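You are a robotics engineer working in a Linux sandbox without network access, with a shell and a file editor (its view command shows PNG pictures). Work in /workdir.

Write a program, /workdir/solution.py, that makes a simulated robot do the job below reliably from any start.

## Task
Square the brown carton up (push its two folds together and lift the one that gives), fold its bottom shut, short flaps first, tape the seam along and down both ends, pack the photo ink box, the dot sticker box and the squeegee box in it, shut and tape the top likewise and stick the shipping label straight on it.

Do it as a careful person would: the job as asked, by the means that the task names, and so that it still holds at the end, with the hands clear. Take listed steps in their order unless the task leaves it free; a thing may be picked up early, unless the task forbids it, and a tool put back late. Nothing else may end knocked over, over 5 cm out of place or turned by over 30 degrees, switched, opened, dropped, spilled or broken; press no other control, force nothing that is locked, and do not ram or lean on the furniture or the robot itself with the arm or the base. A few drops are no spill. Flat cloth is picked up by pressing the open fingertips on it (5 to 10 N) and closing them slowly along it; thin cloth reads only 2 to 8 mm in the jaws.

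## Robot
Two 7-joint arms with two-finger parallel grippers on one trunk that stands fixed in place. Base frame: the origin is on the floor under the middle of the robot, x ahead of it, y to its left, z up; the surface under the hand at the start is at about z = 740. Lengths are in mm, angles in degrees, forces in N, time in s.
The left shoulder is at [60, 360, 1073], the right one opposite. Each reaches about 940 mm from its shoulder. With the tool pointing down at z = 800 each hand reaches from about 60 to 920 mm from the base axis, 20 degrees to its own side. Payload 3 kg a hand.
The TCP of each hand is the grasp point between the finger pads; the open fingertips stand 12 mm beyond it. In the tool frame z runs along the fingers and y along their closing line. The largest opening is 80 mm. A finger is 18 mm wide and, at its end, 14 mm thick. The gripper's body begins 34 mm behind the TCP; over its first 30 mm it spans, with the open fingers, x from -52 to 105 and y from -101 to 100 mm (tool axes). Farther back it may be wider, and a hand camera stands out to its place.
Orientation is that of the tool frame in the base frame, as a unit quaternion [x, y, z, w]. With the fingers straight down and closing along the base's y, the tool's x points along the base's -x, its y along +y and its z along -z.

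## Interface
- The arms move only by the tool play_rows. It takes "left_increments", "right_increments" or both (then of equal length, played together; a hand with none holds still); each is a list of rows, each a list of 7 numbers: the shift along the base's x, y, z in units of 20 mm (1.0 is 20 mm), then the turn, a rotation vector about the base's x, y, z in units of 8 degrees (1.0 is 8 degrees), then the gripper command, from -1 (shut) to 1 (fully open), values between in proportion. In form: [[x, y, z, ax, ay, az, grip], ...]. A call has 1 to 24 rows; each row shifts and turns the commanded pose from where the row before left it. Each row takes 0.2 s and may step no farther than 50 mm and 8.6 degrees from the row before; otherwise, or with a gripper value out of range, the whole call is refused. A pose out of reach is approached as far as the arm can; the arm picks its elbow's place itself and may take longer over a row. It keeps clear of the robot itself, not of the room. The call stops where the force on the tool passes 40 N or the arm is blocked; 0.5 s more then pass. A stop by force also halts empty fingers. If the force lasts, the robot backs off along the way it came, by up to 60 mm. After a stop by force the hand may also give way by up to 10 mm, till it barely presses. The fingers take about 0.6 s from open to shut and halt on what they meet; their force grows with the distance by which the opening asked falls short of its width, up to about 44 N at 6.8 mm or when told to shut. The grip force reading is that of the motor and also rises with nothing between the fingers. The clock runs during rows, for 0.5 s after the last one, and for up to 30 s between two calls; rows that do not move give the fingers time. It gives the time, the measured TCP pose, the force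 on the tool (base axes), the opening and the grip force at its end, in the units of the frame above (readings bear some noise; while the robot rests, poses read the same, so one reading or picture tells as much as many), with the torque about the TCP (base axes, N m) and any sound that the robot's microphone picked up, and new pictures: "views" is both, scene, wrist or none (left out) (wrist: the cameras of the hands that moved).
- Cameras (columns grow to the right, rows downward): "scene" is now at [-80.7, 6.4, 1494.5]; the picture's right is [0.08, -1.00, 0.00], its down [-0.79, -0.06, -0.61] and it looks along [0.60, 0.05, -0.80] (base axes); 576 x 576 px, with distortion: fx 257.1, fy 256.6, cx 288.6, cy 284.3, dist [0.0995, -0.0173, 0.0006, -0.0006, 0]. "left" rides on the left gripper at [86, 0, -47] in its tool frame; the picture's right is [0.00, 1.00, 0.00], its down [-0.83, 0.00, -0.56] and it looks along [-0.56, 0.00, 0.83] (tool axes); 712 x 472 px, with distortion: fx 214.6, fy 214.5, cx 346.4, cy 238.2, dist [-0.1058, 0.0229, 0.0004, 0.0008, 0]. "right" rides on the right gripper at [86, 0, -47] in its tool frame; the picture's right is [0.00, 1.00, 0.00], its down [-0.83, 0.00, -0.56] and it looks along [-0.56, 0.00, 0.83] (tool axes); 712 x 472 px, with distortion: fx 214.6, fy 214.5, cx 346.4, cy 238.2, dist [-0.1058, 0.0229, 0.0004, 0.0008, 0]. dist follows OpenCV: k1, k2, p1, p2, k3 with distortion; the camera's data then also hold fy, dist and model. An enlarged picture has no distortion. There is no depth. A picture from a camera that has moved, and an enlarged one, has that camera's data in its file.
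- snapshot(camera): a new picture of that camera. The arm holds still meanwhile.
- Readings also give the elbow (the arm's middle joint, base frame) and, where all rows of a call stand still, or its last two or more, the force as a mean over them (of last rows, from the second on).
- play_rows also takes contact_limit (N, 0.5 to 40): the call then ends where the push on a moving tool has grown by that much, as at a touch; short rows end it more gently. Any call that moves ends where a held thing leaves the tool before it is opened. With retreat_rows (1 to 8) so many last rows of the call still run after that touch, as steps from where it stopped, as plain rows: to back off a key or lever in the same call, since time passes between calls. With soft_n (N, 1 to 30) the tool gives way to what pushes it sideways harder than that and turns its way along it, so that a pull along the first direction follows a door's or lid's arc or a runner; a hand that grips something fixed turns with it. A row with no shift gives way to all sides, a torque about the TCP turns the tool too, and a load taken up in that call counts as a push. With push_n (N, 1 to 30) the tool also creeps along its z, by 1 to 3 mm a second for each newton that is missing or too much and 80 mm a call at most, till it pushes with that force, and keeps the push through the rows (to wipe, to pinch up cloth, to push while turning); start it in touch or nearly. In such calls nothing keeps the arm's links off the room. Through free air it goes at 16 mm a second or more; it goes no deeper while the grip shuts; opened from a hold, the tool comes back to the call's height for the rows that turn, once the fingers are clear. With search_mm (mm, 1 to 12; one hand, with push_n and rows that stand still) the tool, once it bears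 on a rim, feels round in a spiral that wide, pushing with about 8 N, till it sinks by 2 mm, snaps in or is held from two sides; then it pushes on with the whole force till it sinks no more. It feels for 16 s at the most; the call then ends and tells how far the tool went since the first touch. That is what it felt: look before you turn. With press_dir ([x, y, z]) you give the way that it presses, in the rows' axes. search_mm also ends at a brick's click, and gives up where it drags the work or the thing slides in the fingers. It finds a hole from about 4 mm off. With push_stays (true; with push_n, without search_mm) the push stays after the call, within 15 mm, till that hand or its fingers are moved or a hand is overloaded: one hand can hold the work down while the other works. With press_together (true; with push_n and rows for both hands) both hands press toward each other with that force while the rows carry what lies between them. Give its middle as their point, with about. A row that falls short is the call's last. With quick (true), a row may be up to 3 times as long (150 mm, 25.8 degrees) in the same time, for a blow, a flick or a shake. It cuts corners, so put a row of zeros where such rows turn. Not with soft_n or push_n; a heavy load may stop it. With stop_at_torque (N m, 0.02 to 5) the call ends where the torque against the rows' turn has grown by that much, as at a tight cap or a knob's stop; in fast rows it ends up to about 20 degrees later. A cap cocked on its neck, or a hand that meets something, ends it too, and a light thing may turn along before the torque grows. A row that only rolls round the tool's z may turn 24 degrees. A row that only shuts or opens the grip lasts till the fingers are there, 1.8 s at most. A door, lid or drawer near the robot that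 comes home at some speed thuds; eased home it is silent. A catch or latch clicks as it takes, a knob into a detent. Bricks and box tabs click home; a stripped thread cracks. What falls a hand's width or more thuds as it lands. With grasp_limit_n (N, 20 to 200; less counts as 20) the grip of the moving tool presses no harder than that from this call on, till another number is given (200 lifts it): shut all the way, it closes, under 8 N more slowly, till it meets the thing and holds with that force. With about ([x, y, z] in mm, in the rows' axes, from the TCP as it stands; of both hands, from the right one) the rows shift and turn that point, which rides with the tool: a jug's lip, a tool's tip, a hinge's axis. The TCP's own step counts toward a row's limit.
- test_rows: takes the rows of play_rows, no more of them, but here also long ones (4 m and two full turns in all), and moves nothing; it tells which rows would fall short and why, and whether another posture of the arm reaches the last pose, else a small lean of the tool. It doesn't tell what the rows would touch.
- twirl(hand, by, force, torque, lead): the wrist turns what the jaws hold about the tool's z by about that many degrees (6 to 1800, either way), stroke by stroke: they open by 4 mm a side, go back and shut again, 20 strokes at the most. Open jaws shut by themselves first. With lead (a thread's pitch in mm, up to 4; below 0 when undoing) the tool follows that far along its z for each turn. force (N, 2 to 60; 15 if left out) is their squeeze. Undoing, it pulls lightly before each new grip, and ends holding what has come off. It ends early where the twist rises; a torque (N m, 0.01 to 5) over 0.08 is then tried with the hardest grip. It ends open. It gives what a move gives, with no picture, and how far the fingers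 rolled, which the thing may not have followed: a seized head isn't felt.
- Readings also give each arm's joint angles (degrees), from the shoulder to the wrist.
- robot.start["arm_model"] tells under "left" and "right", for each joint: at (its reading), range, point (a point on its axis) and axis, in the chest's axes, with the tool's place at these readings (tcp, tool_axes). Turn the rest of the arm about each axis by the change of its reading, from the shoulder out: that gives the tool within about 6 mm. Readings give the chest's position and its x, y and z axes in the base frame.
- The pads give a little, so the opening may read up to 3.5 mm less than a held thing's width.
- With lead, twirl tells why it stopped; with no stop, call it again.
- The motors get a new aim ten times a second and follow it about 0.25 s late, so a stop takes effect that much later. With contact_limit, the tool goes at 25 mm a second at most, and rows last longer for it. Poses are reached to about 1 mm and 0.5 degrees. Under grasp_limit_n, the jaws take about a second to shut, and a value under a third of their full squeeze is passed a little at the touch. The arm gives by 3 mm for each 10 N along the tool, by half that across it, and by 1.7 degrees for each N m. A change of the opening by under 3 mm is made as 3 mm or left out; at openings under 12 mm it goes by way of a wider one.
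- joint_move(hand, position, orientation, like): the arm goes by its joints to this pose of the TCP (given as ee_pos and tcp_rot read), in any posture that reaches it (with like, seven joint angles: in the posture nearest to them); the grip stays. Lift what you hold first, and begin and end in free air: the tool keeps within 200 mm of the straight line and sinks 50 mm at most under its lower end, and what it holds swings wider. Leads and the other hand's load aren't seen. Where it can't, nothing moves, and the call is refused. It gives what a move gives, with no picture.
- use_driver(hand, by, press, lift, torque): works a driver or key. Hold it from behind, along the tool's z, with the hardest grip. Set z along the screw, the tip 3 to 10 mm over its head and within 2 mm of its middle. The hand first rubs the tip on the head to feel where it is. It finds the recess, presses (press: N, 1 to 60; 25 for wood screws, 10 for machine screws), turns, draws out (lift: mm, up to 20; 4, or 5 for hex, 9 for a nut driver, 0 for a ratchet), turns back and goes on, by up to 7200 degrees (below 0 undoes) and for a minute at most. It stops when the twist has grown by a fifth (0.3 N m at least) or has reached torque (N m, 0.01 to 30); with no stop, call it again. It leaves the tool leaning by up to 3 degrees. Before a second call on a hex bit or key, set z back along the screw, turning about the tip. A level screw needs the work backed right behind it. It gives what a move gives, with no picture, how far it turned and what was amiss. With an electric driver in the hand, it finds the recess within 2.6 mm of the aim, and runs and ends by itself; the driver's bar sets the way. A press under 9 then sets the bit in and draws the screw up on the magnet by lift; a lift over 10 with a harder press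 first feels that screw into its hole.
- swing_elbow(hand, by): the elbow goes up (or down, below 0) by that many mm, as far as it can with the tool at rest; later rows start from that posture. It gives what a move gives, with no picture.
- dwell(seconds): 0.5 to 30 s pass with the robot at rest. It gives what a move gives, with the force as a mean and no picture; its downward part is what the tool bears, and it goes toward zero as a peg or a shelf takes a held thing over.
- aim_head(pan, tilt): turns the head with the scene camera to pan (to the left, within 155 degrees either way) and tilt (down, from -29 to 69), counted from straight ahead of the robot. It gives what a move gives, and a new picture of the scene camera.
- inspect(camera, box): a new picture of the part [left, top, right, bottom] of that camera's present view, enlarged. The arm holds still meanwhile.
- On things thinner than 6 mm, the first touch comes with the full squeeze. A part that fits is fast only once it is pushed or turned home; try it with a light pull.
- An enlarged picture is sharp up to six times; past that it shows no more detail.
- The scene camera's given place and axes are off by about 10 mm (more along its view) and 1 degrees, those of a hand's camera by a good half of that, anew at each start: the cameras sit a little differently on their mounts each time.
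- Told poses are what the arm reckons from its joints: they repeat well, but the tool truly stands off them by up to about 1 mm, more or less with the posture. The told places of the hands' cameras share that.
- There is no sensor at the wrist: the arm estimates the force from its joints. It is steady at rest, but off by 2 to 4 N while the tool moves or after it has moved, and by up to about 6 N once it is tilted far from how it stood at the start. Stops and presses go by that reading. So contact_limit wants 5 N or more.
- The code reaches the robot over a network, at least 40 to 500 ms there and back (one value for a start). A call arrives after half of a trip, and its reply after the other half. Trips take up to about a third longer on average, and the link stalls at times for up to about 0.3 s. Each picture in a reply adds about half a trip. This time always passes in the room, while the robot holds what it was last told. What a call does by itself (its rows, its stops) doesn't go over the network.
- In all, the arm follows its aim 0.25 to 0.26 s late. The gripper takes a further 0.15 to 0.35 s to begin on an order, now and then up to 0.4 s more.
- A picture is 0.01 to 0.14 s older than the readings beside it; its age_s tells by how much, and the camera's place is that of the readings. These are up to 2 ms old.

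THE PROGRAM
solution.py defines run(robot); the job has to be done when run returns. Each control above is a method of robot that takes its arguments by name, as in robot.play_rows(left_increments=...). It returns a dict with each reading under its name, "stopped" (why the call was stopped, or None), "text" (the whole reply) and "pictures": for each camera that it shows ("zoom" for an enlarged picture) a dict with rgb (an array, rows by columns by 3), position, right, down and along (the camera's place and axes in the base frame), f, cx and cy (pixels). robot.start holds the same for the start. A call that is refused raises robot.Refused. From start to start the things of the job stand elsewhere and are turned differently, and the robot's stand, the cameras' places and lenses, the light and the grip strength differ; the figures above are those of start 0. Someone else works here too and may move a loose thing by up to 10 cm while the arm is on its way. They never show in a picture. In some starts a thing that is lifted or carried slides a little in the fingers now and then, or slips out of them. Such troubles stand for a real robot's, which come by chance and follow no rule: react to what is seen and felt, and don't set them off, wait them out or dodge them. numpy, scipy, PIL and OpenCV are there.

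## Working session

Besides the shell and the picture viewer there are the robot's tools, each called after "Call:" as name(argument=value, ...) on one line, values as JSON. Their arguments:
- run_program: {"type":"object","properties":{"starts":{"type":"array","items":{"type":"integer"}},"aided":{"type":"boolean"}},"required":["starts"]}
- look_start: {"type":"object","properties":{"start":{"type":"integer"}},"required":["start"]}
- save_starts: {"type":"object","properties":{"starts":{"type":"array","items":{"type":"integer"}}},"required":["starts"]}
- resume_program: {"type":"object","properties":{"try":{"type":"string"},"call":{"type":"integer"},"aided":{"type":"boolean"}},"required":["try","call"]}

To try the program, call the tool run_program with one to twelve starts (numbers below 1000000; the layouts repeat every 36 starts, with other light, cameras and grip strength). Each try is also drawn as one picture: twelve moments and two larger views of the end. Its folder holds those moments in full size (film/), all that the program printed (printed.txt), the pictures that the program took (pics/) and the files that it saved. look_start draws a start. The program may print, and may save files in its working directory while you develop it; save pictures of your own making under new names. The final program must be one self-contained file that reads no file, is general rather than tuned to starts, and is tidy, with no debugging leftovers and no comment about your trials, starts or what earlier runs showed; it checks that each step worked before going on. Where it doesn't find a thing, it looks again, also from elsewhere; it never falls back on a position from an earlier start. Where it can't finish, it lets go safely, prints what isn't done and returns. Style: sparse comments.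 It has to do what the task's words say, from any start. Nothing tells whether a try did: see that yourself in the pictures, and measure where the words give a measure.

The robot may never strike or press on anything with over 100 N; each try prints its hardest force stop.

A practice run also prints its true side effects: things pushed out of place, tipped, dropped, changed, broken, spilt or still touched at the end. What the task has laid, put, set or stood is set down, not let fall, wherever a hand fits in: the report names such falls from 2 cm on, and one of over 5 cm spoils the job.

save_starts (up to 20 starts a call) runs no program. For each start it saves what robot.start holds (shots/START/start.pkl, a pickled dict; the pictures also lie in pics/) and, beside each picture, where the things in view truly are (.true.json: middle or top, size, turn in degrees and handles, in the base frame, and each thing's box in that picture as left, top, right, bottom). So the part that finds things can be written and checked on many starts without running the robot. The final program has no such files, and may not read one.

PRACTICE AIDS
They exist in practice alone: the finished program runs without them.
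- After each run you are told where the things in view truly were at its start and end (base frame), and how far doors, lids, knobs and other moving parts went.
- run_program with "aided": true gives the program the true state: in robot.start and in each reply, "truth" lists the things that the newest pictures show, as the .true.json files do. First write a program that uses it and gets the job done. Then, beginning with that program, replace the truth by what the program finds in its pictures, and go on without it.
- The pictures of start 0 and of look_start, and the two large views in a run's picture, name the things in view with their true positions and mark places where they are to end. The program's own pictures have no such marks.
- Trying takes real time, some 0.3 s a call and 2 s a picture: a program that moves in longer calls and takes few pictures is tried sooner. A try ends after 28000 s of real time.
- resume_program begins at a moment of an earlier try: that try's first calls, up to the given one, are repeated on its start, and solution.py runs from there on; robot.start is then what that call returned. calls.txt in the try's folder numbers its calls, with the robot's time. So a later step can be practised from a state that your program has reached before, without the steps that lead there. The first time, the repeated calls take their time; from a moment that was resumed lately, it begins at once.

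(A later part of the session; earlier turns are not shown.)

View /workdir/pics/m.png

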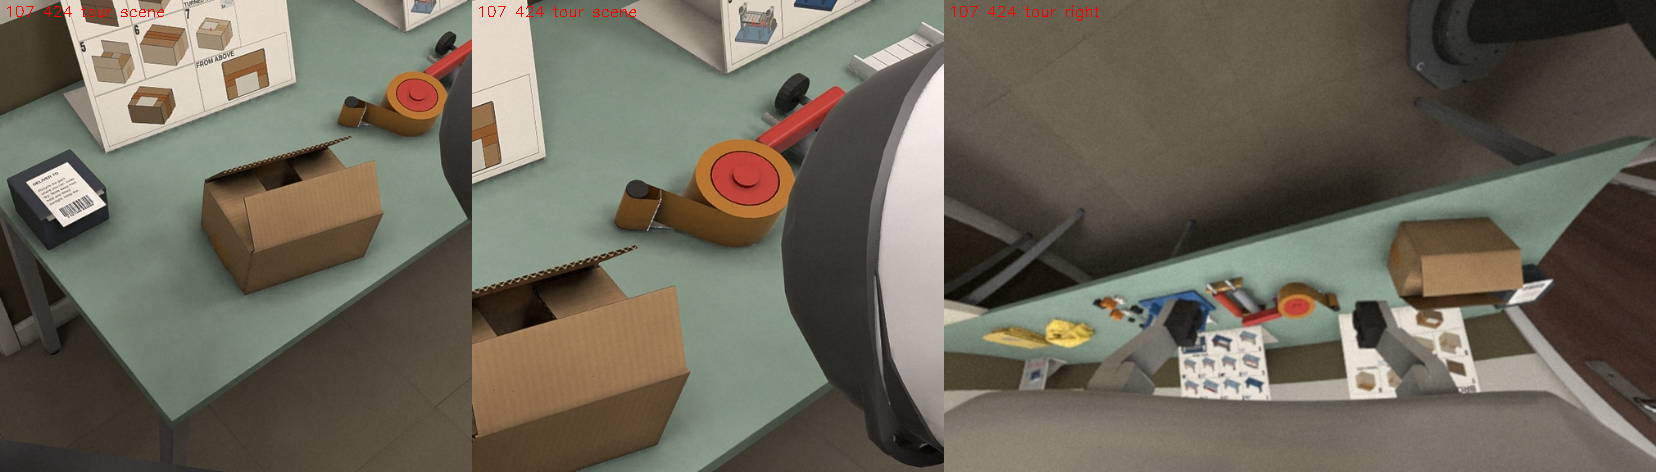

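```bash
cd /workdir; ls; wc -l src/*.py; cat dev/build.py
```

```text
__pycache__
dev
old
p.py
p_old.py
pics
runs
shots
solution.py
src
st
start0
tab.py
   93 src/00_base.py
  239 src/10_arm.py
  110 src/20_things.py
  107 src/30_poses.py
  230 src/35_sight.py
  170 src/40_job.py
   88 src/50_tape.py
  161 src/60_pack.py
   32 src/70_label.py
   75 src/90_run.py
 1305 total
import sys,glob,py_compile
src=''.join(open(f).read() for f in sorted(glob.glob('/workdir/src/*.py')))+open('/workdir/dev/harness.py').read()+''.join(open('/workdir/dev/'+f).read() for f in sys.argv[2:])
open('/workdir/solution.py','w').write(src+'\ndef run(robot): dev_run(robot,%s)\n'%(sys.argv[1] if len(sys.argv)>1 else ''))
py_compile.compile('/workdir/solution.py',doraise=True); print('built')
```

```bash
cd /workdir; cat src/00_base.py src/10_arm.py
```

```text
"""Squares up a flat carton, tapes its bottom, packs it, tapes its top and labels it."""
import contextlib
import copy
import functools
import itertools
import cv2
import numpy as np
from scipy.spatial.transform import Rotation

TABLE=740.0
HANDS=('left','right')
OTHER={'left':'right','right':'left'}
SIDE={'left':1,'right':-1}
Z=np.array([0.0,0.0,1.0])

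class Trouble(Exception):
    """A step did not go as planned."""

def expect(condition,otherwise):
    if not condition: raise Trouble(otherwise)

def vec(*values): return np.array(values,float)
def norm(v,axis=-1): return np.linalg.norm(v,axis=axis)
def unit(v): return np.asarray(v,float)/norm(v)
def sin(a): return np.sin(np.radians(a))
def cos(a): return np.cos(np.radians(a))
def heading(a): return vec(cos(a),sin(a),0)
def bearing(v): return float(np.degrees(np.arctan2(v[1],v[0])))
def wrap(a,period=360): return (a+period/2)%period-period/2
def turn(axis,angle): return Rotation.from_rotvec(unit(axis)*np.radians(angle)).as_matrix()
def spin(a): return np.array([[cos(a),-sin(a),0],[sin(a),cos(a),0],[0,0,1]])
def on_table(p): return vec(p[0],p[1],TABLE)

def frame(z,x):
    z=unit(z); x=unit(x-z*np.dot(x,z))
    return np.column_stack([x,np.cross(z,x),z])

def lean(toward,angle,camera_low=True):
    """Fingers down and tipped toward a level direction, closing across it."""
    x=toward*cos(angle)+Z*sin(angle)
    return frame(toward*sin(angle)-Z*cos(angle),-x if camera_low else x)

def tip(point,R,opening=0):
    """The pose whose lowest fingertip corner is level with the point."""
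    return point-12*R[:,2]+Z*(9*abs(R[2,0])+(opening/2+14)*abs(R[2,1])),R,opening

def shifted(pose,by,opening=None): return pose[0]+by,pose[1],pose[2] if opening is None else opening

def ease(n):
    k=np.arange(n); speed=np.minimum(1,np.minimum((k+1)/2,(n-k-0.5)/2.5))
    return np.cumsum(speed)/speed.sum()

class Glide:
    """A straight move; the tool's z swings the short way and the tool rolls about it."""
    def __init__(self,a,b,long_way=False):
        self.p,self.R,self.shift,self.opening=a[0],a[1],b[0]-a[0],b[2]
        axis=np.cross(a[1][:,2],b[1][:,2])
        self.swing=axis/(norm(axis)+1e-12)*np.arctan2(norm(axis),a[1][:,2]@b[1][:,2])
        self.roll=bearing((Rotation.from_rotvec(self.swing).as_matrix()@a[1]).T@b[1][:,0])
        if long_way: self.roll-=360*np.sign(self.roll)
    def at(self,k): return self.p+self.shift*k,Rotation.from_rotvec(self.swing*k).as_matrix()@self.R@spin(self.roll*k),self.opening
    def steps(self,mm,degrees): return max(norm(self.shift)/mm,np.hypot(self.roll,np.degrees(norm(self.swing)))/degrees)

class Box:
    SIGNS=np.array(list(itertools.product((-1,1),repeat=3)))
    def __init__(self,middle,axes,half): self.middle,self.axes,self.half=middle,axes,np.asarray(half,float)
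    def corners(self): return self.middle+(Box.SIGNS*self.half)@self.axes.T
    def distance(self,points):
        q=abs((points-self.middle)@self.axes)-self.half
        return norm(np.maximum(q,0))+np.minimum(q.max(-1),0)

def disc(middle,radius,half): return np.array([middle+radius*heading(a)+Z*z for a in range(0,360,15) for z in (-half,half)])

def shell(low,high,pitch):
    axes=[np.linspace(a,b,int((b-a)/pitch)+2) for a,b in zip(low,high)]
    points=np.stack(np.meshgrid(*axes),-1).reshape(-1,3)
    return points[((points==low)|(points==high)).any(1)]

FINGER=shell((-9,0,-37),(9,1,12),7)
PALM=np.vstack([shell((-21,-101,-100),(21,101,-35),12),shell((-31,-45,-110),(31,45,-70),15),shell((-52,-15,-85),(-30,15,-48),10),
                shell((75,-14,-85),(105,14,-56),10),shell((21,-6,-80),(75,6,-62),12),
                [44*heading(a)-Z*z for a in range(0,360,20) for z in range(110,230,15)]])

def hand_points(pose):
    finger=FINGER.copy(); finger[:,1]=pose[2]/2+finger[:,1]*np.interp(finger[:,2],[-37,12],[25,14])
    return pose[0]+np.vstack([finger,finger*(1,-1,1),PALM])@pose[1].T

def clearance(poses,boxes):
    points=np.vstack([np.zeros((0,3))]+[hand_points(pose) for pose in poses]); gap=40
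    for box in boxes:
        near=points[abs((points-box.middle)@box.axes[:,2])<box.half[2]+gap]
        gap=box.distance(near).min(initial=gap)
    return gap

class Arm:
    """Kinematics of one arm for many postures at once, with balls for its bulk."""
    RADII=vec(*[60]*8,35,35,60,60,46,46,46,26,26,26,26,20,20,26,26,50,25)
    BENDS=np.vstack([np.zeros(7),np.random.default_rng(0).uniform(-1,1,(40,7))*(60,50,60,30,60,50,30)])
    CORES=np.r_[RADII[:-4],12,12,RADII[-2:]]
    EMPTY=np.array([(0,0,-150)]*2)
    def __init__(self,model,chest,side):
        self.side=side; self.zero=np.array(model['at']); self.low,self.high=(np.array(model['range'])+(5.0,-5.0)).T
        self.points=np.array(model['point'])+chest; self.axes=np.array([unit(a) for a in model['axis']])
        self.tcp=np.array(model['tcp'])+chest; self.tool=Rotation.from_matrix(np.array(model['tool_axes']).T).as_matrix()
        self.load=Arm.EMPTY
        self.cross=[np.cross(np.eye(3),a) for a in self.axes]
        self.seeds=self.low+(self.high-self.low)*np.random.default_rng(0).uniform(0.12,0.88,(90,7))
    def forward(self,q):
        n=len(q); R=np.tile(np.eye(3),(n,1,1)); t=np.zeros((n,3)); points,axes=np.empty((2,n,7,3))
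        angle=(q-self.zero)[:,:,None,None]; s,c=sin(angle),1-cos(angle)
        for i,K in enumerate(self.cross):
            points[:,i]=R@self.points[i]+t; axes[:,i]=R@self.axes[i]
            R=R+R@(s[:,i]*K+c[:,i]*(K@K)); t=points[:,i]-R@self.points[i]
        return R@self.tcp+t,R@self.tool,points,axes
    def solve(self,pose,q,rounds):
        """Least joint motion toward a pose; a joint at its end stays there."""
        for k in range(rounds+1):
            state=p,R,points,axes=self.forward(q)
            miss=np.hstack([(pose[0]-p)/1000,Rotation.from_matrix(pose[1]@R.transpose(0,2,1)).as_rotvec()])
            if k==rounds: return q,norm(miss*[1000,1000,1000,300,300,300]),state
            J=np.concatenate([np.cross(axes,p[:,None]-points)/1000,axes],2)
            for _ in range(2):
                change=(J@np.linalg.solve(J.transpose(0,2,1)@J+1e-5*np.eye(6),miss[...,None]))[...,0]
                stuck=np.where(change>0,q>=self.high,q<=self.low); J[stuck]=0
                if not stuck.any(): break
            q=np.clip(q+np.degrees(change*np.minimum(1,0.4/(abs(change).max(1,keepdims=True)+1e-9))),self.low,self.high)
    def postures(self,pose,q):
        kept=[]; seeds=np.vstack([q,self.seeds])
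        for rounds in (22,8):
            found,miss,_=self.solve(pose,seeds,rounds)
            for x in found[(miss<2)&(abs(found[:,[0,2]]).max(1)<140)]:
                if not kept or abs(x-kept).max(1).min()>7: kept.append(x)
            if not kept: break
            seeds=np.repeat(kept,3,0); seeds+=np.random.default_rng(0).normal(0,16,seeds.shape)
        return np.array(kept).reshape(-1,7)
    def balls(self,state):
        p,R,P,W=state; W=W*np.where(np.arange(7)%2,1,-self.side)[:,None]
        C=[P[:,2]-k*W[:,2] for k in (220,150,80)]+[P[:,3]+k*W[:,3] for k in (-60,0,60)]+[P[:,4]-k*W[:,4] for k in (300,220)]
        C+=[P[:,4]-k*W[:,4]-75*W[:,5] for k in (150,80)]+[P[:,5]+k*W[:,5] for k in (-70,10)]+[P[:,6]-k*W[:,6] for k in (160,95,30)]
        C+=[p+R@vec(0,y,-70) for y in (-75,-25,25,75)]+[p+R@vec(90,0,-68),p+R@vec(-35,0,-68),p+R@vec(0,28,-12),p+R@vec(0,-28,-12)]+[p+R@x for x in self.load]
        return np.stack(C,1)
    def comfort(self,q,state):
        """Degrees left to the joint limits; less where the shoulder is wound up, the arm stretched or the elbow near the table or the head's post."""
        elbow=state[2][:,3]; stretch=norm(state[2][:,5]-state[2][:,1]); limits=4+np.minimum(q-self.low,self.high-q).min(1)
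        return np.min([limits,8+(135-abs(q[:,[0,2]]).max(1))/2,720-stretch,q[:,3]-20,(elbow[:,2]-930)/5,(norm(elbow[:,:2]-(-110,0))-160)/3],0)
    def spare(self,pose):
        """How much farther the wrist could reach."""
        way=pose[0]-210*pose[1][:,2]-self.points[1]; axial=way@pose[1][:,2]
        return 720-np.hypot(axial,np.sqrt(way@way-axial**2)-88)
    def follow(self,poses,q):
        score=np.full(len(q),30.0); trace=[]
        for pose in poses:
            was=q; q,miss,state=self.solve(pose,q,3); trace.append(self.balls(state))
            score=np.min([score,self.comfort(q,state),np.where(miss>3,-50,99),(50-abs(q-was).max(1))/2],0)
        return q,score,np.stack(trace,1)

def apart(a,b):
    """Score for the gap between two arms' ball traces."""
    a,b,radii=a[...,:-4,:],b[...,:-4,:],Arm.RADII[:-4]
    square=(a*a).sum(-1)[...,None]+(b*b).sum(-1)[...,None,:]-2*a@np.swapaxes(b,-1,-2)
    return ((np.sqrt(abs(square))-radii[:,None]-radii).min((-3,-2,-1))-10)/1.5

def dense(steps,held):
    """Closely spaced poses of both hands along steps, each a dict of poses by hand."""
    path={h:[steps[0].get(h,held[h])] for h in HANDS}
    for step in steps[1:]:
        glides={h:Glide(path[h][-1],step.get(h,path[h][-1])) for h in HANDS}
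        n=int(max(g.steps(40,10) for g in glides.values()))+1
        for h,g in glides.items(): path[h]+=[g.at(k/n) for k in range(1,n+1)]
    return path

class Way:
    """One arm's way to the start of a path: a glide or joint moves, and the postures these end in."""
    def __init__(self,glide,postures,cost,score,transit):
        self.glide,self.postures,self.cost,self.score,self.transit=glide,postures,cost,score,transit
        self.trace=self.end=None

class Plan:
    def __init__(self,score,value,rise,entry,ways,order):
        self.score,self.value,self.rise,self.entry,self.ways,self.order=score,value,rise,entry,ways,order
        self.elbow_room=apart(ways['left'].trace,ways['right'].trace)

class Bot:
    """Moves the two arms by absolute poses (place, axes, opening)."""
    def __init__(self,robot):
        self.robot=robot; self.last=start=robot.start
        self.arm={h:Arm(start['arm_model'][h],np.array(start['chest position']),SIDE[h]) for h in HANDS}
        self.aim={h:self.pose(h) for h in HANDS}
        self.room=[]
    def pose(self,h): return np.array(self.last[h+'_ee_pos']),Rotation.from_quat(self.last[h+'_tcp_rot']).as_matrix(),self.width(h)
    def width(self,h): return self.last[h+'_grip_width']
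    def force(self,h): return np.array(self.last[h+'_wrist_force'])
    def squeeze(self,left): return (self.force('left')-self.force('right'))@left/2
    def joints(self,h): return np.array(self.last[h+'_joint angles'])
    def balls(self,h): return self.arm[h].balls(self.arm[h].forward(self.joints(h)[None]))[0]

    def play(self,steps,**options):
        """One row for each step. Returns whether a touch, where one is asked for, ended the move."""
        rows={h:[] for h in steps[0]}
        for step in steps:
            for h,(p,R,opening) in step.items():
                twist=Rotation.from_matrix(R@self.aim[h][1].T).as_rotvec(degrees=True)
                rows[h].append(np.r_[(p-self.aim[h][0])/20,twist/8,np.clip(opening/40-1,-1,1)].tolist()); self.aim[h]=p,R,opening
        for i in range(0,len(steps),24):
            try:
                self.last=self.robot.play_rows(**{h+'_increments':rows[h][i:i+24] for h in rows},**options)
                fault=self.last['stopped'] or next((str(v) for k,v in self.last.items() if 'out of reach' in k),None)
                touched='contact_limit' in options and bool(self.last['stopped']) and 'left the tool' not in fault
            except self.robot.Refused as refusal: fault,touched=str(refusal),False
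            if fault:
                for h in rows: self.aim[h]=self.pose(h)[:2]+self.aim[h][2:]
                if touched: return True
                raise Trouble(fault)
        return False
    def sweep(self,glides,step=45,swing=8.4,hold=0,**options):
        need=max(g.steps(step,swing) for g in glides.values()); n=1 if need*step<=6 else 3
        while np.diff(np.r_[0,ease(n)]).max()*need>1: n+=1
        return self.play([{h:g.at(k) for h,g in glides.items()} for k in np.r_[ease(n),np.ones(hold)]],**options)
    def go(self,poses,**options): return self.sweep({h:Glide(self.aim[h],pose) for h,pose in poses.items()},**options)
    def settle(self,poses,**options):
        """The same, and later moves make up for what the unloaded arms fell short by."""
        self.go(poses,hold=1,**options)
        for h in poses: self.aim[h]=self.pose(h)[:2]+self.aim[h][2:]
    def grip(self,h,opening,**options): self.go({h:shifted(self.aim[h],0,opening)},hold=2,**options)

    def raised(self,h,pose,ceiling):
        lowest=np.r_[hand_points(pose)[:,2],pose[0][2]+self.arm[h].load@pose[1][2]-Arm.RADII[-2:]].min()
        if lowest>=ceiling: return pose
        pose=shifted(pose,Z*(ceiling-lowest)); inward=unit((self.arm[h].points[1]-pose[0])*(1,1,0))
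        return shifted(pose,inward*max(0,25-self.arm[h].spare(pose))*1.2)
    def free(self,trace):
        """Score for the gap between ball traces and the room."""
        gap=(trace[...,:15,2]-Arm.RADII[:15]-TABLE).min((-2,-1))
        for box in self.room: gap=np.minimum(gap,(box.distance(trace)-Arm.CORES).min((-2,-1)))
        return gap/1.5
    def passable(self,trace,ceiling,slack):
        dip=(trace[...,2]-Arm.RADII)[...,6:].min((-2,-1))-ceiling
        return np.minimum(self.free(trace)+slack,40+dip)
    def ways(self,h,rise,entry,ceiling):
        arm=self.arm[h]; q=self.joints(h)[None]
        if entry is None: return [Way(None,q,0,30,self.balls(h)[None].repeat(11,0))]
        up=Glide(self.aim[h],rise); q=arm.follow([up.at(k) for k in np.linspace(0,1,6)],q)[0]; out=[]
        slack=max(0,20-arm.comfort(q,arm.forward(q))[0]); fade=np.linspace(1,0,11)
        for long_way in (False,True):
            glide=Glide(rise,entry,long_way); n=10*(int(glide.steps(40,10)/10)+1)
            if abs(glide.roll)<300:
                end,score,trace=arm.follow([glide.at(k/n) for k in range(n+1)],q); trace=trace[0,::n//10]
                out.append(Way(glide,end,long_way,min(score[0]+min(slack,15)*(score[0]>0),self.passable(trace,ceiling,slack)),trace))
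        ends=arm.postures(entry,q); stops=np.vstack([ends,arm.postures(rise,q)[::2]])
        for end in ends:
            middle=(q+end)/2
            for vias in (middle,np.vstack([middle+Arm.BENDS,stops])):
                lines=end+(q-end)*fade[:,None]+(vias-middle)[:,None]*(1-abs(2*fade-1))[:,None]; state=arm.forward(lines.reshape(-1,7))
                traces=arm.balls(state).reshape(len(vias),11,-1,3); comfort=arm.comfort(lines.reshape(-1,7),state).reshape(-1,11)
                scores=np.minimum((comfort+slack*fade).min(1),self.passable(traces,ceiling,slack))
                wander=norm(state[0].reshape(-1,11,1,3)-np.linspace(rise[0],entry[0],11)).min(2).max(1)
                costs=2+np.maximum(wander-100,0)/25+norm(vias-q)/80+norm(vias-end)/80; i=(np.minimum(scores,18)-costs).argmax()
                if scores[i]>min(comfort[0,-1],15)-2 and wander[i]<130: break
            out.append(Way(None,lines[i,[5,10] if i else [10]],costs[i],scores[i],traces[i]))
        return out
    def options(self,h,ways,poses):
        ends,scores,traces=self.arm[h].follow(poses,np.array([way.postures[-1] for way in ways]))
        for way,end,score,trace in zip(ways,ends,np.minimum(scores,self.free(traces)),traces):
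            way.end,way.score,way.trace=end,min(way.score,score),trace
        return ways
    def best_trace(self,h,poses):
        """Score and ball trace of the arm's best posture for a path, from wherever."""
        starts=self.arm[h].postures(poses[0],self.joints(h))
        if not len(starts): return -50,None
        _,scores,traces=self.arm[h].follow(poses,starts); scores=np.minimum(scores,self.free(traces))
        return scores.max(),traces[scores.argmax()]
    def plan(self,steps,ceiling,later=None):
        """Picks postures for the hands in the first step that last through all steps.

        The hands get there above the ceiling. Later steps are those that the left arm
        goes on to without a break, while the right one starts anew."""
        rise={h:self.raised(h,self.aim[h],ceiling) for h in steps[0]}
        entry={h:self.raised(h,steps[0][h],ceiling) for h in steps[0]}
        path=dense([entry]+steps,self.aim)
        ways={h:self.options(h,self.ways(h,rise.get(h),entry.get(h),ceiling),path[h]) for h in HANDS}
        if later:
            path=dense(later,{h:path[h][-1] for h in HANDS}); right=self.best_trace('right',path['right'])[1]
            _,scores,traces=self.arm['left'].follow(path['left'],np.array([way.end for way in ways['left']]))
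            if right is not None: scores=np.minimum(scores,apart(traces,right))
            for way,score in zip(ways['left'],np.minimum(scores,self.free(traces))): way.score=min(way.score,score)
        best=None; shortlist=[sorted(ways[h],key=lambda way:way.cost-min(way.score,20))[:12] for h in HANDS]
        for a,b in itertools.product(*shortlist):
            if best and min(a.score,b.score,20)-a.cost-b.cost<=best.value: continue
            orders=[(min(apart(a.transit,b.transit[:1]),apart(a.transit[-1:],b.transit),20),HANDS),
                    (min(apart(a.transit[:1],b.transit),apart(a.transit,b.transit[-1:]),20),HANDS[::-1])]
            if a.glide and b.glide: orders.insert(0,(min(apart(a.transit,b.transit),20),None))
            passing,order=max(orders,key=lambda o:o[0])
            score=min(a.score,b.score,passing,apart(a.trace,b.trace)); value=score-a.cost-b.cost
            if not best or value>best.value: best=Plan(score,value,rise,entry,dict(left=a,right=b),order)
        return best
    def enter(self,plan):
        """Takes the hands over the ceiling to above the first step of a plan."""
        if plan is None or plan.score<0: raise Trouble('no posture fits the move')
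        if any(norm(plan.rise[h][0]-self.aim[h][0])>1 for h in plan.rise): self.go(plan.rise)
        if plan.order is None: self.sweep({h:plan.ways[h].glide for h in HANDS})
        for h in plan.order or ():
            if plan.ways[h].glide: self.sweep({h:plan.ways[h].glide})
            elif h in plan.entry:
                for posture in plan.ways[h].postures: self.swing(h,posture)
    def swing(self,h,posture,splits=2):
        """A joint move, in parts where the tool would stray far from the straight line or the robot finds no way."""
        q=self.joints(h); p,R=self.arm[h].forward(np.array([q,(q+posture)/2,posture]))[:2]
        whole=not splits or norm(p[1]-(p[0]+p[2])/2)<140
        if whole:
            try: self.last=self.robot.joint_move(hand=h,position=p[2].tolist(),orientation=Rotation.from_matrix(R[2]).as_quat().tolist(),like=posture.tolist())
            except self.robot.Refused as refusal:
                if not splits: raise Trouble(str(refusal)) from None
                whole=False
        if not whole: self.swing(h,(q+posture)/2,splits-1); self.swing(h,posture,splits-1)
        self.aim[h]=self.pose(h)[:2]+self.aim[h][2:]
        if self.last['stopped']: raise Trouble(self.last['stopped'])
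    def best(self,choices,ceiling,good=10):
        """Plans (steps, note) pairs in turn until one is good; returns the best plan and its note."""
        plans=[]
        for steps,note in choices:
            plans.append((self.plan(steps,ceiling),note))
            if plans[-1][0].score>=good: break
        return max(plans,key=lambda x:x[0].score,default=(None,None))
    def spare(self,steps): return min(self.arm[h].spare(pose) for step in steps for h,pose in step.items())
    def approach(self,steps,ceiling,later=None):
        """Takes the hands to above the first step; if that is a tight fit, by way of their places aside."""
        plan=self.plan(steps,ceiling,later); empty={h:ASIDE[h] for h in steps[0] if self.aim[h][2]>0}
        if plan.score<min(6,plan.elbow_room) and empty:
            detour=self.plan([empty],ceiling)
            if detour.score>plan.score: self.enter(detour); plan=self.plan(steps,ceiling,later)
        self.enter(plan)
    def ready(self,steps,ceiling): self.approach(steps,ceiling); self.go(steps[0])
```

```bash
cd /workdir; cat src/20_things.py src/30_poses.py
```

```text
CARD=3.5
ITEMS={'photo ink box':(105,42,42),'dot sticker box':(58,56,38),'squeegee box':(90,54,24)}
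SIZES={**ITEMS,'label feeder':(120,118,75)}
PAINT=dict(zip(ITEMS,('teal','purple','orange')))
LABEL_HEIGHT=75

class Thing:
    """A camera sees a thing as convex parts, each a colour and its corners. SPREAD is how unsure each of its numbers is."""
    SPREAD=vec(30,30,10)
    PERIOD=360
    def vary(self,by): self.middle,self.yaw=self.middle+vec(by[0],by[1],0),self.yaw+by[2]
    def like(self,**changes):
        other=copy.deepcopy(self); vars(other).update(changes)
        return other
    def near(self,other,mm=12,degrees=6): return norm(self.middle-other.middle)<mm and abs(wrap(self.yaw-other.yaw))<degrees

class Block(Thing):
    """A box that stands on the table, or on something of the given height."""
    PERIOD=180
    def __init__(self,name,middle,yaw,base=0): self.name,self.middle,self.yaw,self.base,self.size=name,on_table(middle),yaw,base,vec(*SIZES[name])
    def box(self): return Box(self.middle+Z*(self.base+self.size[2]/2),spin(self.yaw),self.size/2)
    def faces(self):
        """The box as it may have come to rest."""
        sizes=sorted(self.size,reverse=True)
        return [self]+[self.like(size=vec(*sizes[:i],*sizes[i+1:],sizes[i])) for i in range(3) if abs(sizes[i]-self.size[2])>4]
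    def parts(self): return [(PAINT[self.name],self.box().corners())]
    def outline(self): return self.middle+(shell(-self.size/2,self.size/2,20)+Z*self.size[2]/2)@spin(self.yaw).T

class Label(Thing):
    name='label'
    PERIOD=180
    def __init__(self,middle,yaw): self.middle,self.yaw=middle,yaw
    def parts(self): return [('white',Box(self.middle,spin(self.yaw),(38.3,57.5,0)).corners())]

class Feeder(Block):
    PERIOD=360
    def faces(self): return [self]
    def parts(self):
        back=heading(self.yaw+90); body=Box(self.middle+back*4.5+Z*36.7,spin(self.yaw),(59.3,53.5,36.7))
        return [('dark',body.corners())]+Label(self.middle-back*25.8+Z*LABEL_HEIGHT,self.yaw).parts()

class Carton(Thing):
    """Lying, its middle is that of the wall it lies on. The flaps are the upper ones: left, right, far, near."""
    name='carton'
    SPREAD=vec(30,30,10,8,4,4,4,4)
    PERIOD=180
    def __init__(self,middle,yaw,stance='lying',skew=2,flaps=(0,0,0,0)): self.middle,self.yaw,self.stance,self.skew,self.flaps=on_table(middle),yaw,stance,skew,vec(*flaps)
    @property
    def left(self): return -heading(self.yaw)
    @property
    def far(self): return heading(self.yaw+90)
    @property
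    def top(self): return 178.75 if self.stance=='inverted' else 104.75
    @property
    def ceiling(self): return TABLE+50+(160*sin(self.skew) if self.stance=='lying' else self.top+75*cos(self.flaps).max())
    def at(self,along,across,up=0): return self.middle+self.left*along+self.far*across+Z*(self.top+up)
    def outline(self):
        """Points round its foot."""
        side=-self.left*cos(self.skew)+self.far*sin(self.skew)
        if self.stance=='lying': return self.middle-self.left*75+shell((-180,-126,0),(180,126,10),20)@spin(self.yaw).T
        return self.middle+shell((-108,-78,0),(108,78,10),20)@np.array([self.left,side,Z])
    def vary(self,by):
        super().vary(by)
        if self.skew>10: self.skew+=by[3]
        if self.stance!='lying': self.flaps=self.flaps+by[4:]
    def parts(self):
        parts=[('card',plate.corners()) for plate in self.plates()]
        if self.stance=='upright': parts.append(('card',Box(self.middle+Z*3.5,spin(self.yaw),(103,77,3.4)).corners()))
        return parts
    def plates(self):
        u,v,up,base=-self.left,self.far,Z,self.middle+Z*(self.top-52.5)
        if self.stance=='lying':
            v,up=Z,-self.far; base=self.middle+u*75*cos(self.skew)+Z*(75*sin(self.skew)+CARD)
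        side=u*cos(self.skew)+v*sin(self.skew); out=u*sin(self.skew)-v*cos(self.skew); plates=[]
        walls=[(-105*u-1.3*out,-out,side,76,72.4,0),(105*u+1.3*out,out,side,76,72.4,0),(75*side+1.75*v,v,u,106,102.4,1.75),(-75*side-1.75*v,-v,u,106,102.4,1.75)]
        for (offset,normal,edge,half,flap_half,lift),angle in zip(walls,self.flaps):
            plates.append(Box(base+offset,np.column_stack([normal,edge,up]),(1.75,half,50.75)))
            along=up*cos(angle)-normal*sin(angle); length=37.3+lift/2
            plates.append(Box(base+offset+up*(49+lift)+along*length,np.column_stack([np.cross(edge,along),edge,along]),(1.75,flap_half,length)))
            if self.stance!='upright': plates.append(Box(base+offset-up*(49+lift+length),np.column_stack([normal,edge,up]),(1.75,flap_half,length)))
        return plates

class Gun(Thing):
    """The tape gun. Its x runs from the middle of the handle toward the roller, and z is up where it lies."""
    name='tape gun'
    ROLLER=vec(235,-33,0)
    ROLL=vec(127,25,0)
    GRIP=vec(35,0,0),lean(vec(1,0,0),30)
    def __init__(self,middle,yaw): self.middle,self.yaw=on_table(middle),yaw
    SHAPE=[('red',Box(vec(5.5,0,-0.5),np.eye(3),(64.5,10.2,14.5)).corners()),('red',disc(vec(130,26.6,23.5),36.8,0)),('tape',disc(vec(130,26.6,-0.5),54.3,24))]
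    def pose(self): return self.middle+Z*29,spin(self.yaw)
    def parts(self):
        middle,axes=self.pose()
        return [(colour,middle+corners@axes.T) for colour,corners in Gun.SHAPE]
    def boxes(self):
        parts=(((0,0,29),(60,12,17)),((127,25,29),(55,55,29)),((160,-20,29),(90,28,29)))
        return [Box(self.middle+spin(self.yaw)@vec(*middle),spin(self.yaw),half) for middle,half in parts]
    def grasp(self,along=35,tilt=30,camera_low=True,roll=0,height=29):
        axis=heading(self.yaw)
        return self.middle+Z*height+axis*along,turn(axis,roll)@lean(axis,tilt,camera_low),60

class HeldGun(Gun):
    """The gun in the jaws, where it can slide and turn. The grip is the hand's place and axes in the gun's frame."""
    SPREAD=vec(6,4,4)
    def __init__(self,hand,grip): self.hand,self.grip=hand,grip
    def vary(self,by): self.grip=self.grip[0]+vec(by[0],0,by[1]),turn(vec(0,1,0),by[2])@self.grip[1]
    def pose(self):
        axes=self.hand[1]@self.grip[1].T
        return self.hand[0]-axes@self.grip[0],axes

def both(pose): return {h:pose(h) for h in HANDS}
def right_only(poses): return [dict(right=pose) for pose in poses]

def camera_hand(target,toward,tilt,distance):
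    """The hand's camera looks at the target from that far, tipped from the vertical toward a level direction."""
    R=lean(toward,tilt-34)
    return target-distance*(toward*sin(tilt)-Z*cos(tilt))-R@vec(86,0,-47),R,80

ASIDE=dict(left=(vec(420,390,1160),lean(heading(10),15),80),right=(vec(480,-520,1060),lean(heading(25),10),80))

def drag_hands(k,z): return dict(left=(k.middle+k.left*55+Z*z,lean(-k.left,8),0),right=(k.middle-k.left*180+Z*z,lean(k.left,0,False),0))

def fold_hands(k,angle,squeeze=None,z=0,lag=False):
    """A fingertip edge in the crease of each fold of the lying carton, where a squeeze opens it best; the right one carries its fold up."""
    u=-k.left; x=80*np.clip((angle-25)/65,0,1)**1.3; late=np.clip((angle-45)/45,0,1); early=np.interp(angle,[14,45],[1,0])
    if squeeze is None: squeeze=np.interp(angle,[8,25,40],[9,3,0])
    if lag: x,late,early=80,1,0
    tilt=4+30*late+2*(1-early); L,R=lean(u,tilt),lean(-u,18*early-4,False)
    left=k.middle+u*(x+0.8*squeeze-105)+Z*(1.9+18*sin(tilt)+np.interp(angle,[2,6,30],[0,2,3])+z)
    right=k.middle+u*(x-1.2*squeeze+105+150*cos(angle))+Z*(150*sin(angle)-3+6.3*early-8*late+z)
    return dict(left=(left-12*L[:,2]+9*L[:,0],L,50),right=(right-12*R[:,2]-9*R[:,0],R,50))

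def pinch_hands(k,opening=0,z=0,out=75):
    """Each hand on one long flap of the upturned carton."""
    wall=75*(k.far*sin(k.skew)-k.left*cos(k.skew))+1.75*k.far
    return both(lambda h:(k.middle-SIDE[h]*(wall-k.left*out)+Z*(240+z),lean(-k.left*SIDE[h],28),opening))

def short_hands(k,x,z):
    """The back of a finger x inside each short flap's crease."""
    def hand(h):
        inward=-SIDE[h]*k.left; R=frame(inward*sin(10)-Z*cos(10),-k.far)
        return k.at(0,0,z-4.5)+inward*(x-105)-40*(inward*cos(10)+Z*sin(10))-12*R[:,2],R,80
    return both(hand)

def hold_hand(k,z): return tip(k.at(0,-42,z),lean(k.far,8),80)
def far_hand(k,across,z): return tip(k.at(70,across,z),lean(spin(np.interp(across,[65,150],[45,60]))@-k.far,45))
def near_hand(k,across,z): return tip(k.at(-50,-across,z),lean(k.far,12))
def straddle_hand(k,z): return tip(k.at(52,0,z),lean(spin(45)@-k.far,45),70)
def beside_hand(k,z): return tip(k.at(40,60,z),lean(spin(25)@-k.far,40))

def long_arc(angle):
    flared=[(165,22),(158,22),(150,22),(141,27),(133,32),(120,42),(107,52)] if angle<-8 else [(130,57),(118,57),(106,57)]
    return flared+[(95,57),(85,57),(75,55),(65,50),(56,41),(49,31),(44,20),(40,9),(38,2),(38,-1)]

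def long_steps(k):
    far,near=long_arc(k.flaps[2]),long_arc(k.flaps[3])
    steps=[dict(left=far_hand(k,*far[0]),right=hold_hand(k,100)),dict(right=hold_hand(k,-21))]+[dict(left=far_hand(k,*p)) for p in far[::3]]
    steps+=right_only([hold_hand(k,100),near_hand(k,near[0][0],90),near_hand(k,*near[0]),near_hand(k,*near[-1])])
    return steps+[dict(left=straddle_hand(k,-6))]

def gun_hand(k,grip,along,up,pitch,pry=0):
    """The right hand's pose for the roller's axle over the seam, with the handle ahead and pitched up. The hand is pitched more by the angle that the gun pries the jaws."""
    x=-cos(pitch)*k.left-sin(pitch)*Z; y=-sin(pitch)*k.left+cos(pitch)*Z; axes=np.column_stack([x,y,np.cross(x,y)])
    return k.at(along,0,up+1.75)+axes@(grip[0]-Gun.ROLLER),axes@spin(-pry)@grip[1],0

def roller_hand(k,grip,run,pitch,press,pry=0,drag=2):
    """The same for a point run mm along the tape from mid seam, aimed so that the yielding arm presses with that force."""
    end=np.sign(run); over=abs(run)-108.5; normal=heading(90-end*90*np.clip(over/20,0,1))[:2]
    axle=vec(end*min(abs(run),108.5),-max(over-20,0))+12*normal
    force=press*normal-drag*vec(normal[1],-normal[0])
    lever=200*vec(-sin(pitch),cos(pitch))-33*vec(cos(pitch),sin(pitch))
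    along,up=axle-0.25*(force-(0,3.5))-4.4e-5*(force@lever-315*cos(pitch))*lever
    return gun_hand(k,grip,along,up,pitch,pry)

def tape_steps(k,grip):
    first=[(-150,20,92),(-112,-52,97),(-112,5,97),(-105,9,80),(-40,10,80)]; rest=[(110,9,75),(135,14,60),(130,-4,24),(114,-58,20),(195,-10,55),(170,70,75),(0,90,85)]
    steps=right_only(gun_hand(k,grip,*p) for p in first)+[dict(left=p) for p in (straddle_hand(k,25),beside_hand(k,20),beside_hand(k,-8))]
    return steps+right_only(gun_hand(k,grip,*p) for p in rest)

def clamp_hands(middle,yaw,turned,tilt,squeeze):
    """Both hands' open fingertips on the end walls of a carton that is turned about its seam."""
    up=turn(-heading(yaw),turned)@Z
    def hand(h):
        inward=SIDE[h]*heading(yaw); R=frame(inward*cos(tilt)-up*sin(tilt),-up)
        return middle-inward*(108.5-squeeze+9*abs(sin(tilt)))-12*R[:,2],R,80
    return both(hand)

def flare_hands(k,long,angle,z=0):
    """A finger inside each short or each long flap; of the long ones the left hand takes the near one."""
    def hand(h):
        out,R=SIDE[h]*k.left,lean(k.far,0)
        early=np.interp(angle,[-8,35],[1,0])*long
        if long: out,R=(-k.far,lean(-k.left,38,False)) if h=='left' else (k.far,turn(k.left,-10)@lean(k.left,12))
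        point=k.at(15*long+12*early*SIDE[h],0,3.5*long-3.25)+out*(106.75-30*long+54*sin(angle)-2*cos(angle))+Z*(54*cos(angle)+2*sin(angle)+9*abs(R[2,0])+z)
        return point+40*R[:,1]*np.sign(R[:,1]@out)-12*R[:,2],R,80
    return both(hand)

def label_hand(point,toward,pitch,side,opening):
    """The fingers point toward a level direction and down, one above the other, with the camera on that side."""
    z=toward*cos(pitch)-Z*sin(pitch)
    return point-12*z,frame(z,side*np.cross(Z,toward)),opening

def feeder_hand(feeder,side,x,z,opening=0):
    toward=heading(feeder.yaw+90)
    return label_hand(feeder.middle+toward*(x-82)+Z*(LABEL_HEIGHT+z),toward,40,side,opening)

def lay_hand(k,side,along,z,pitch=45,opening=0): return label_hand(k.at(along,-36,z),-k.left,pitch,side,opening)
def dab_hand(k,along,z): return tip(k.at(along,-36,z),lean(k.left,25),30)

def lifted(grasp,slant,height,opening=None): return shifted(grasp,Z*height+slant*max(height-22,0),opening)

def block_hand(block,angle,tilt,offset=0,roll=0,camera_low=False):
    """A grasp from above, with the fingers tipped toward that angle from the block's length and that far from its middle."""
    toward=heading(block.yaw+angle); R=turn(toward,roll)@lean(toward,tilt,camera_low)
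    depth=min(14+27*abs(sin(roll)),block.size[2]-3-9*sin(tilt)-50*abs(sin(roll)))
    return block.middle+Z*(block.base+block.size[2]-depth)+toward*offset-12*R[:,2],R,80
```

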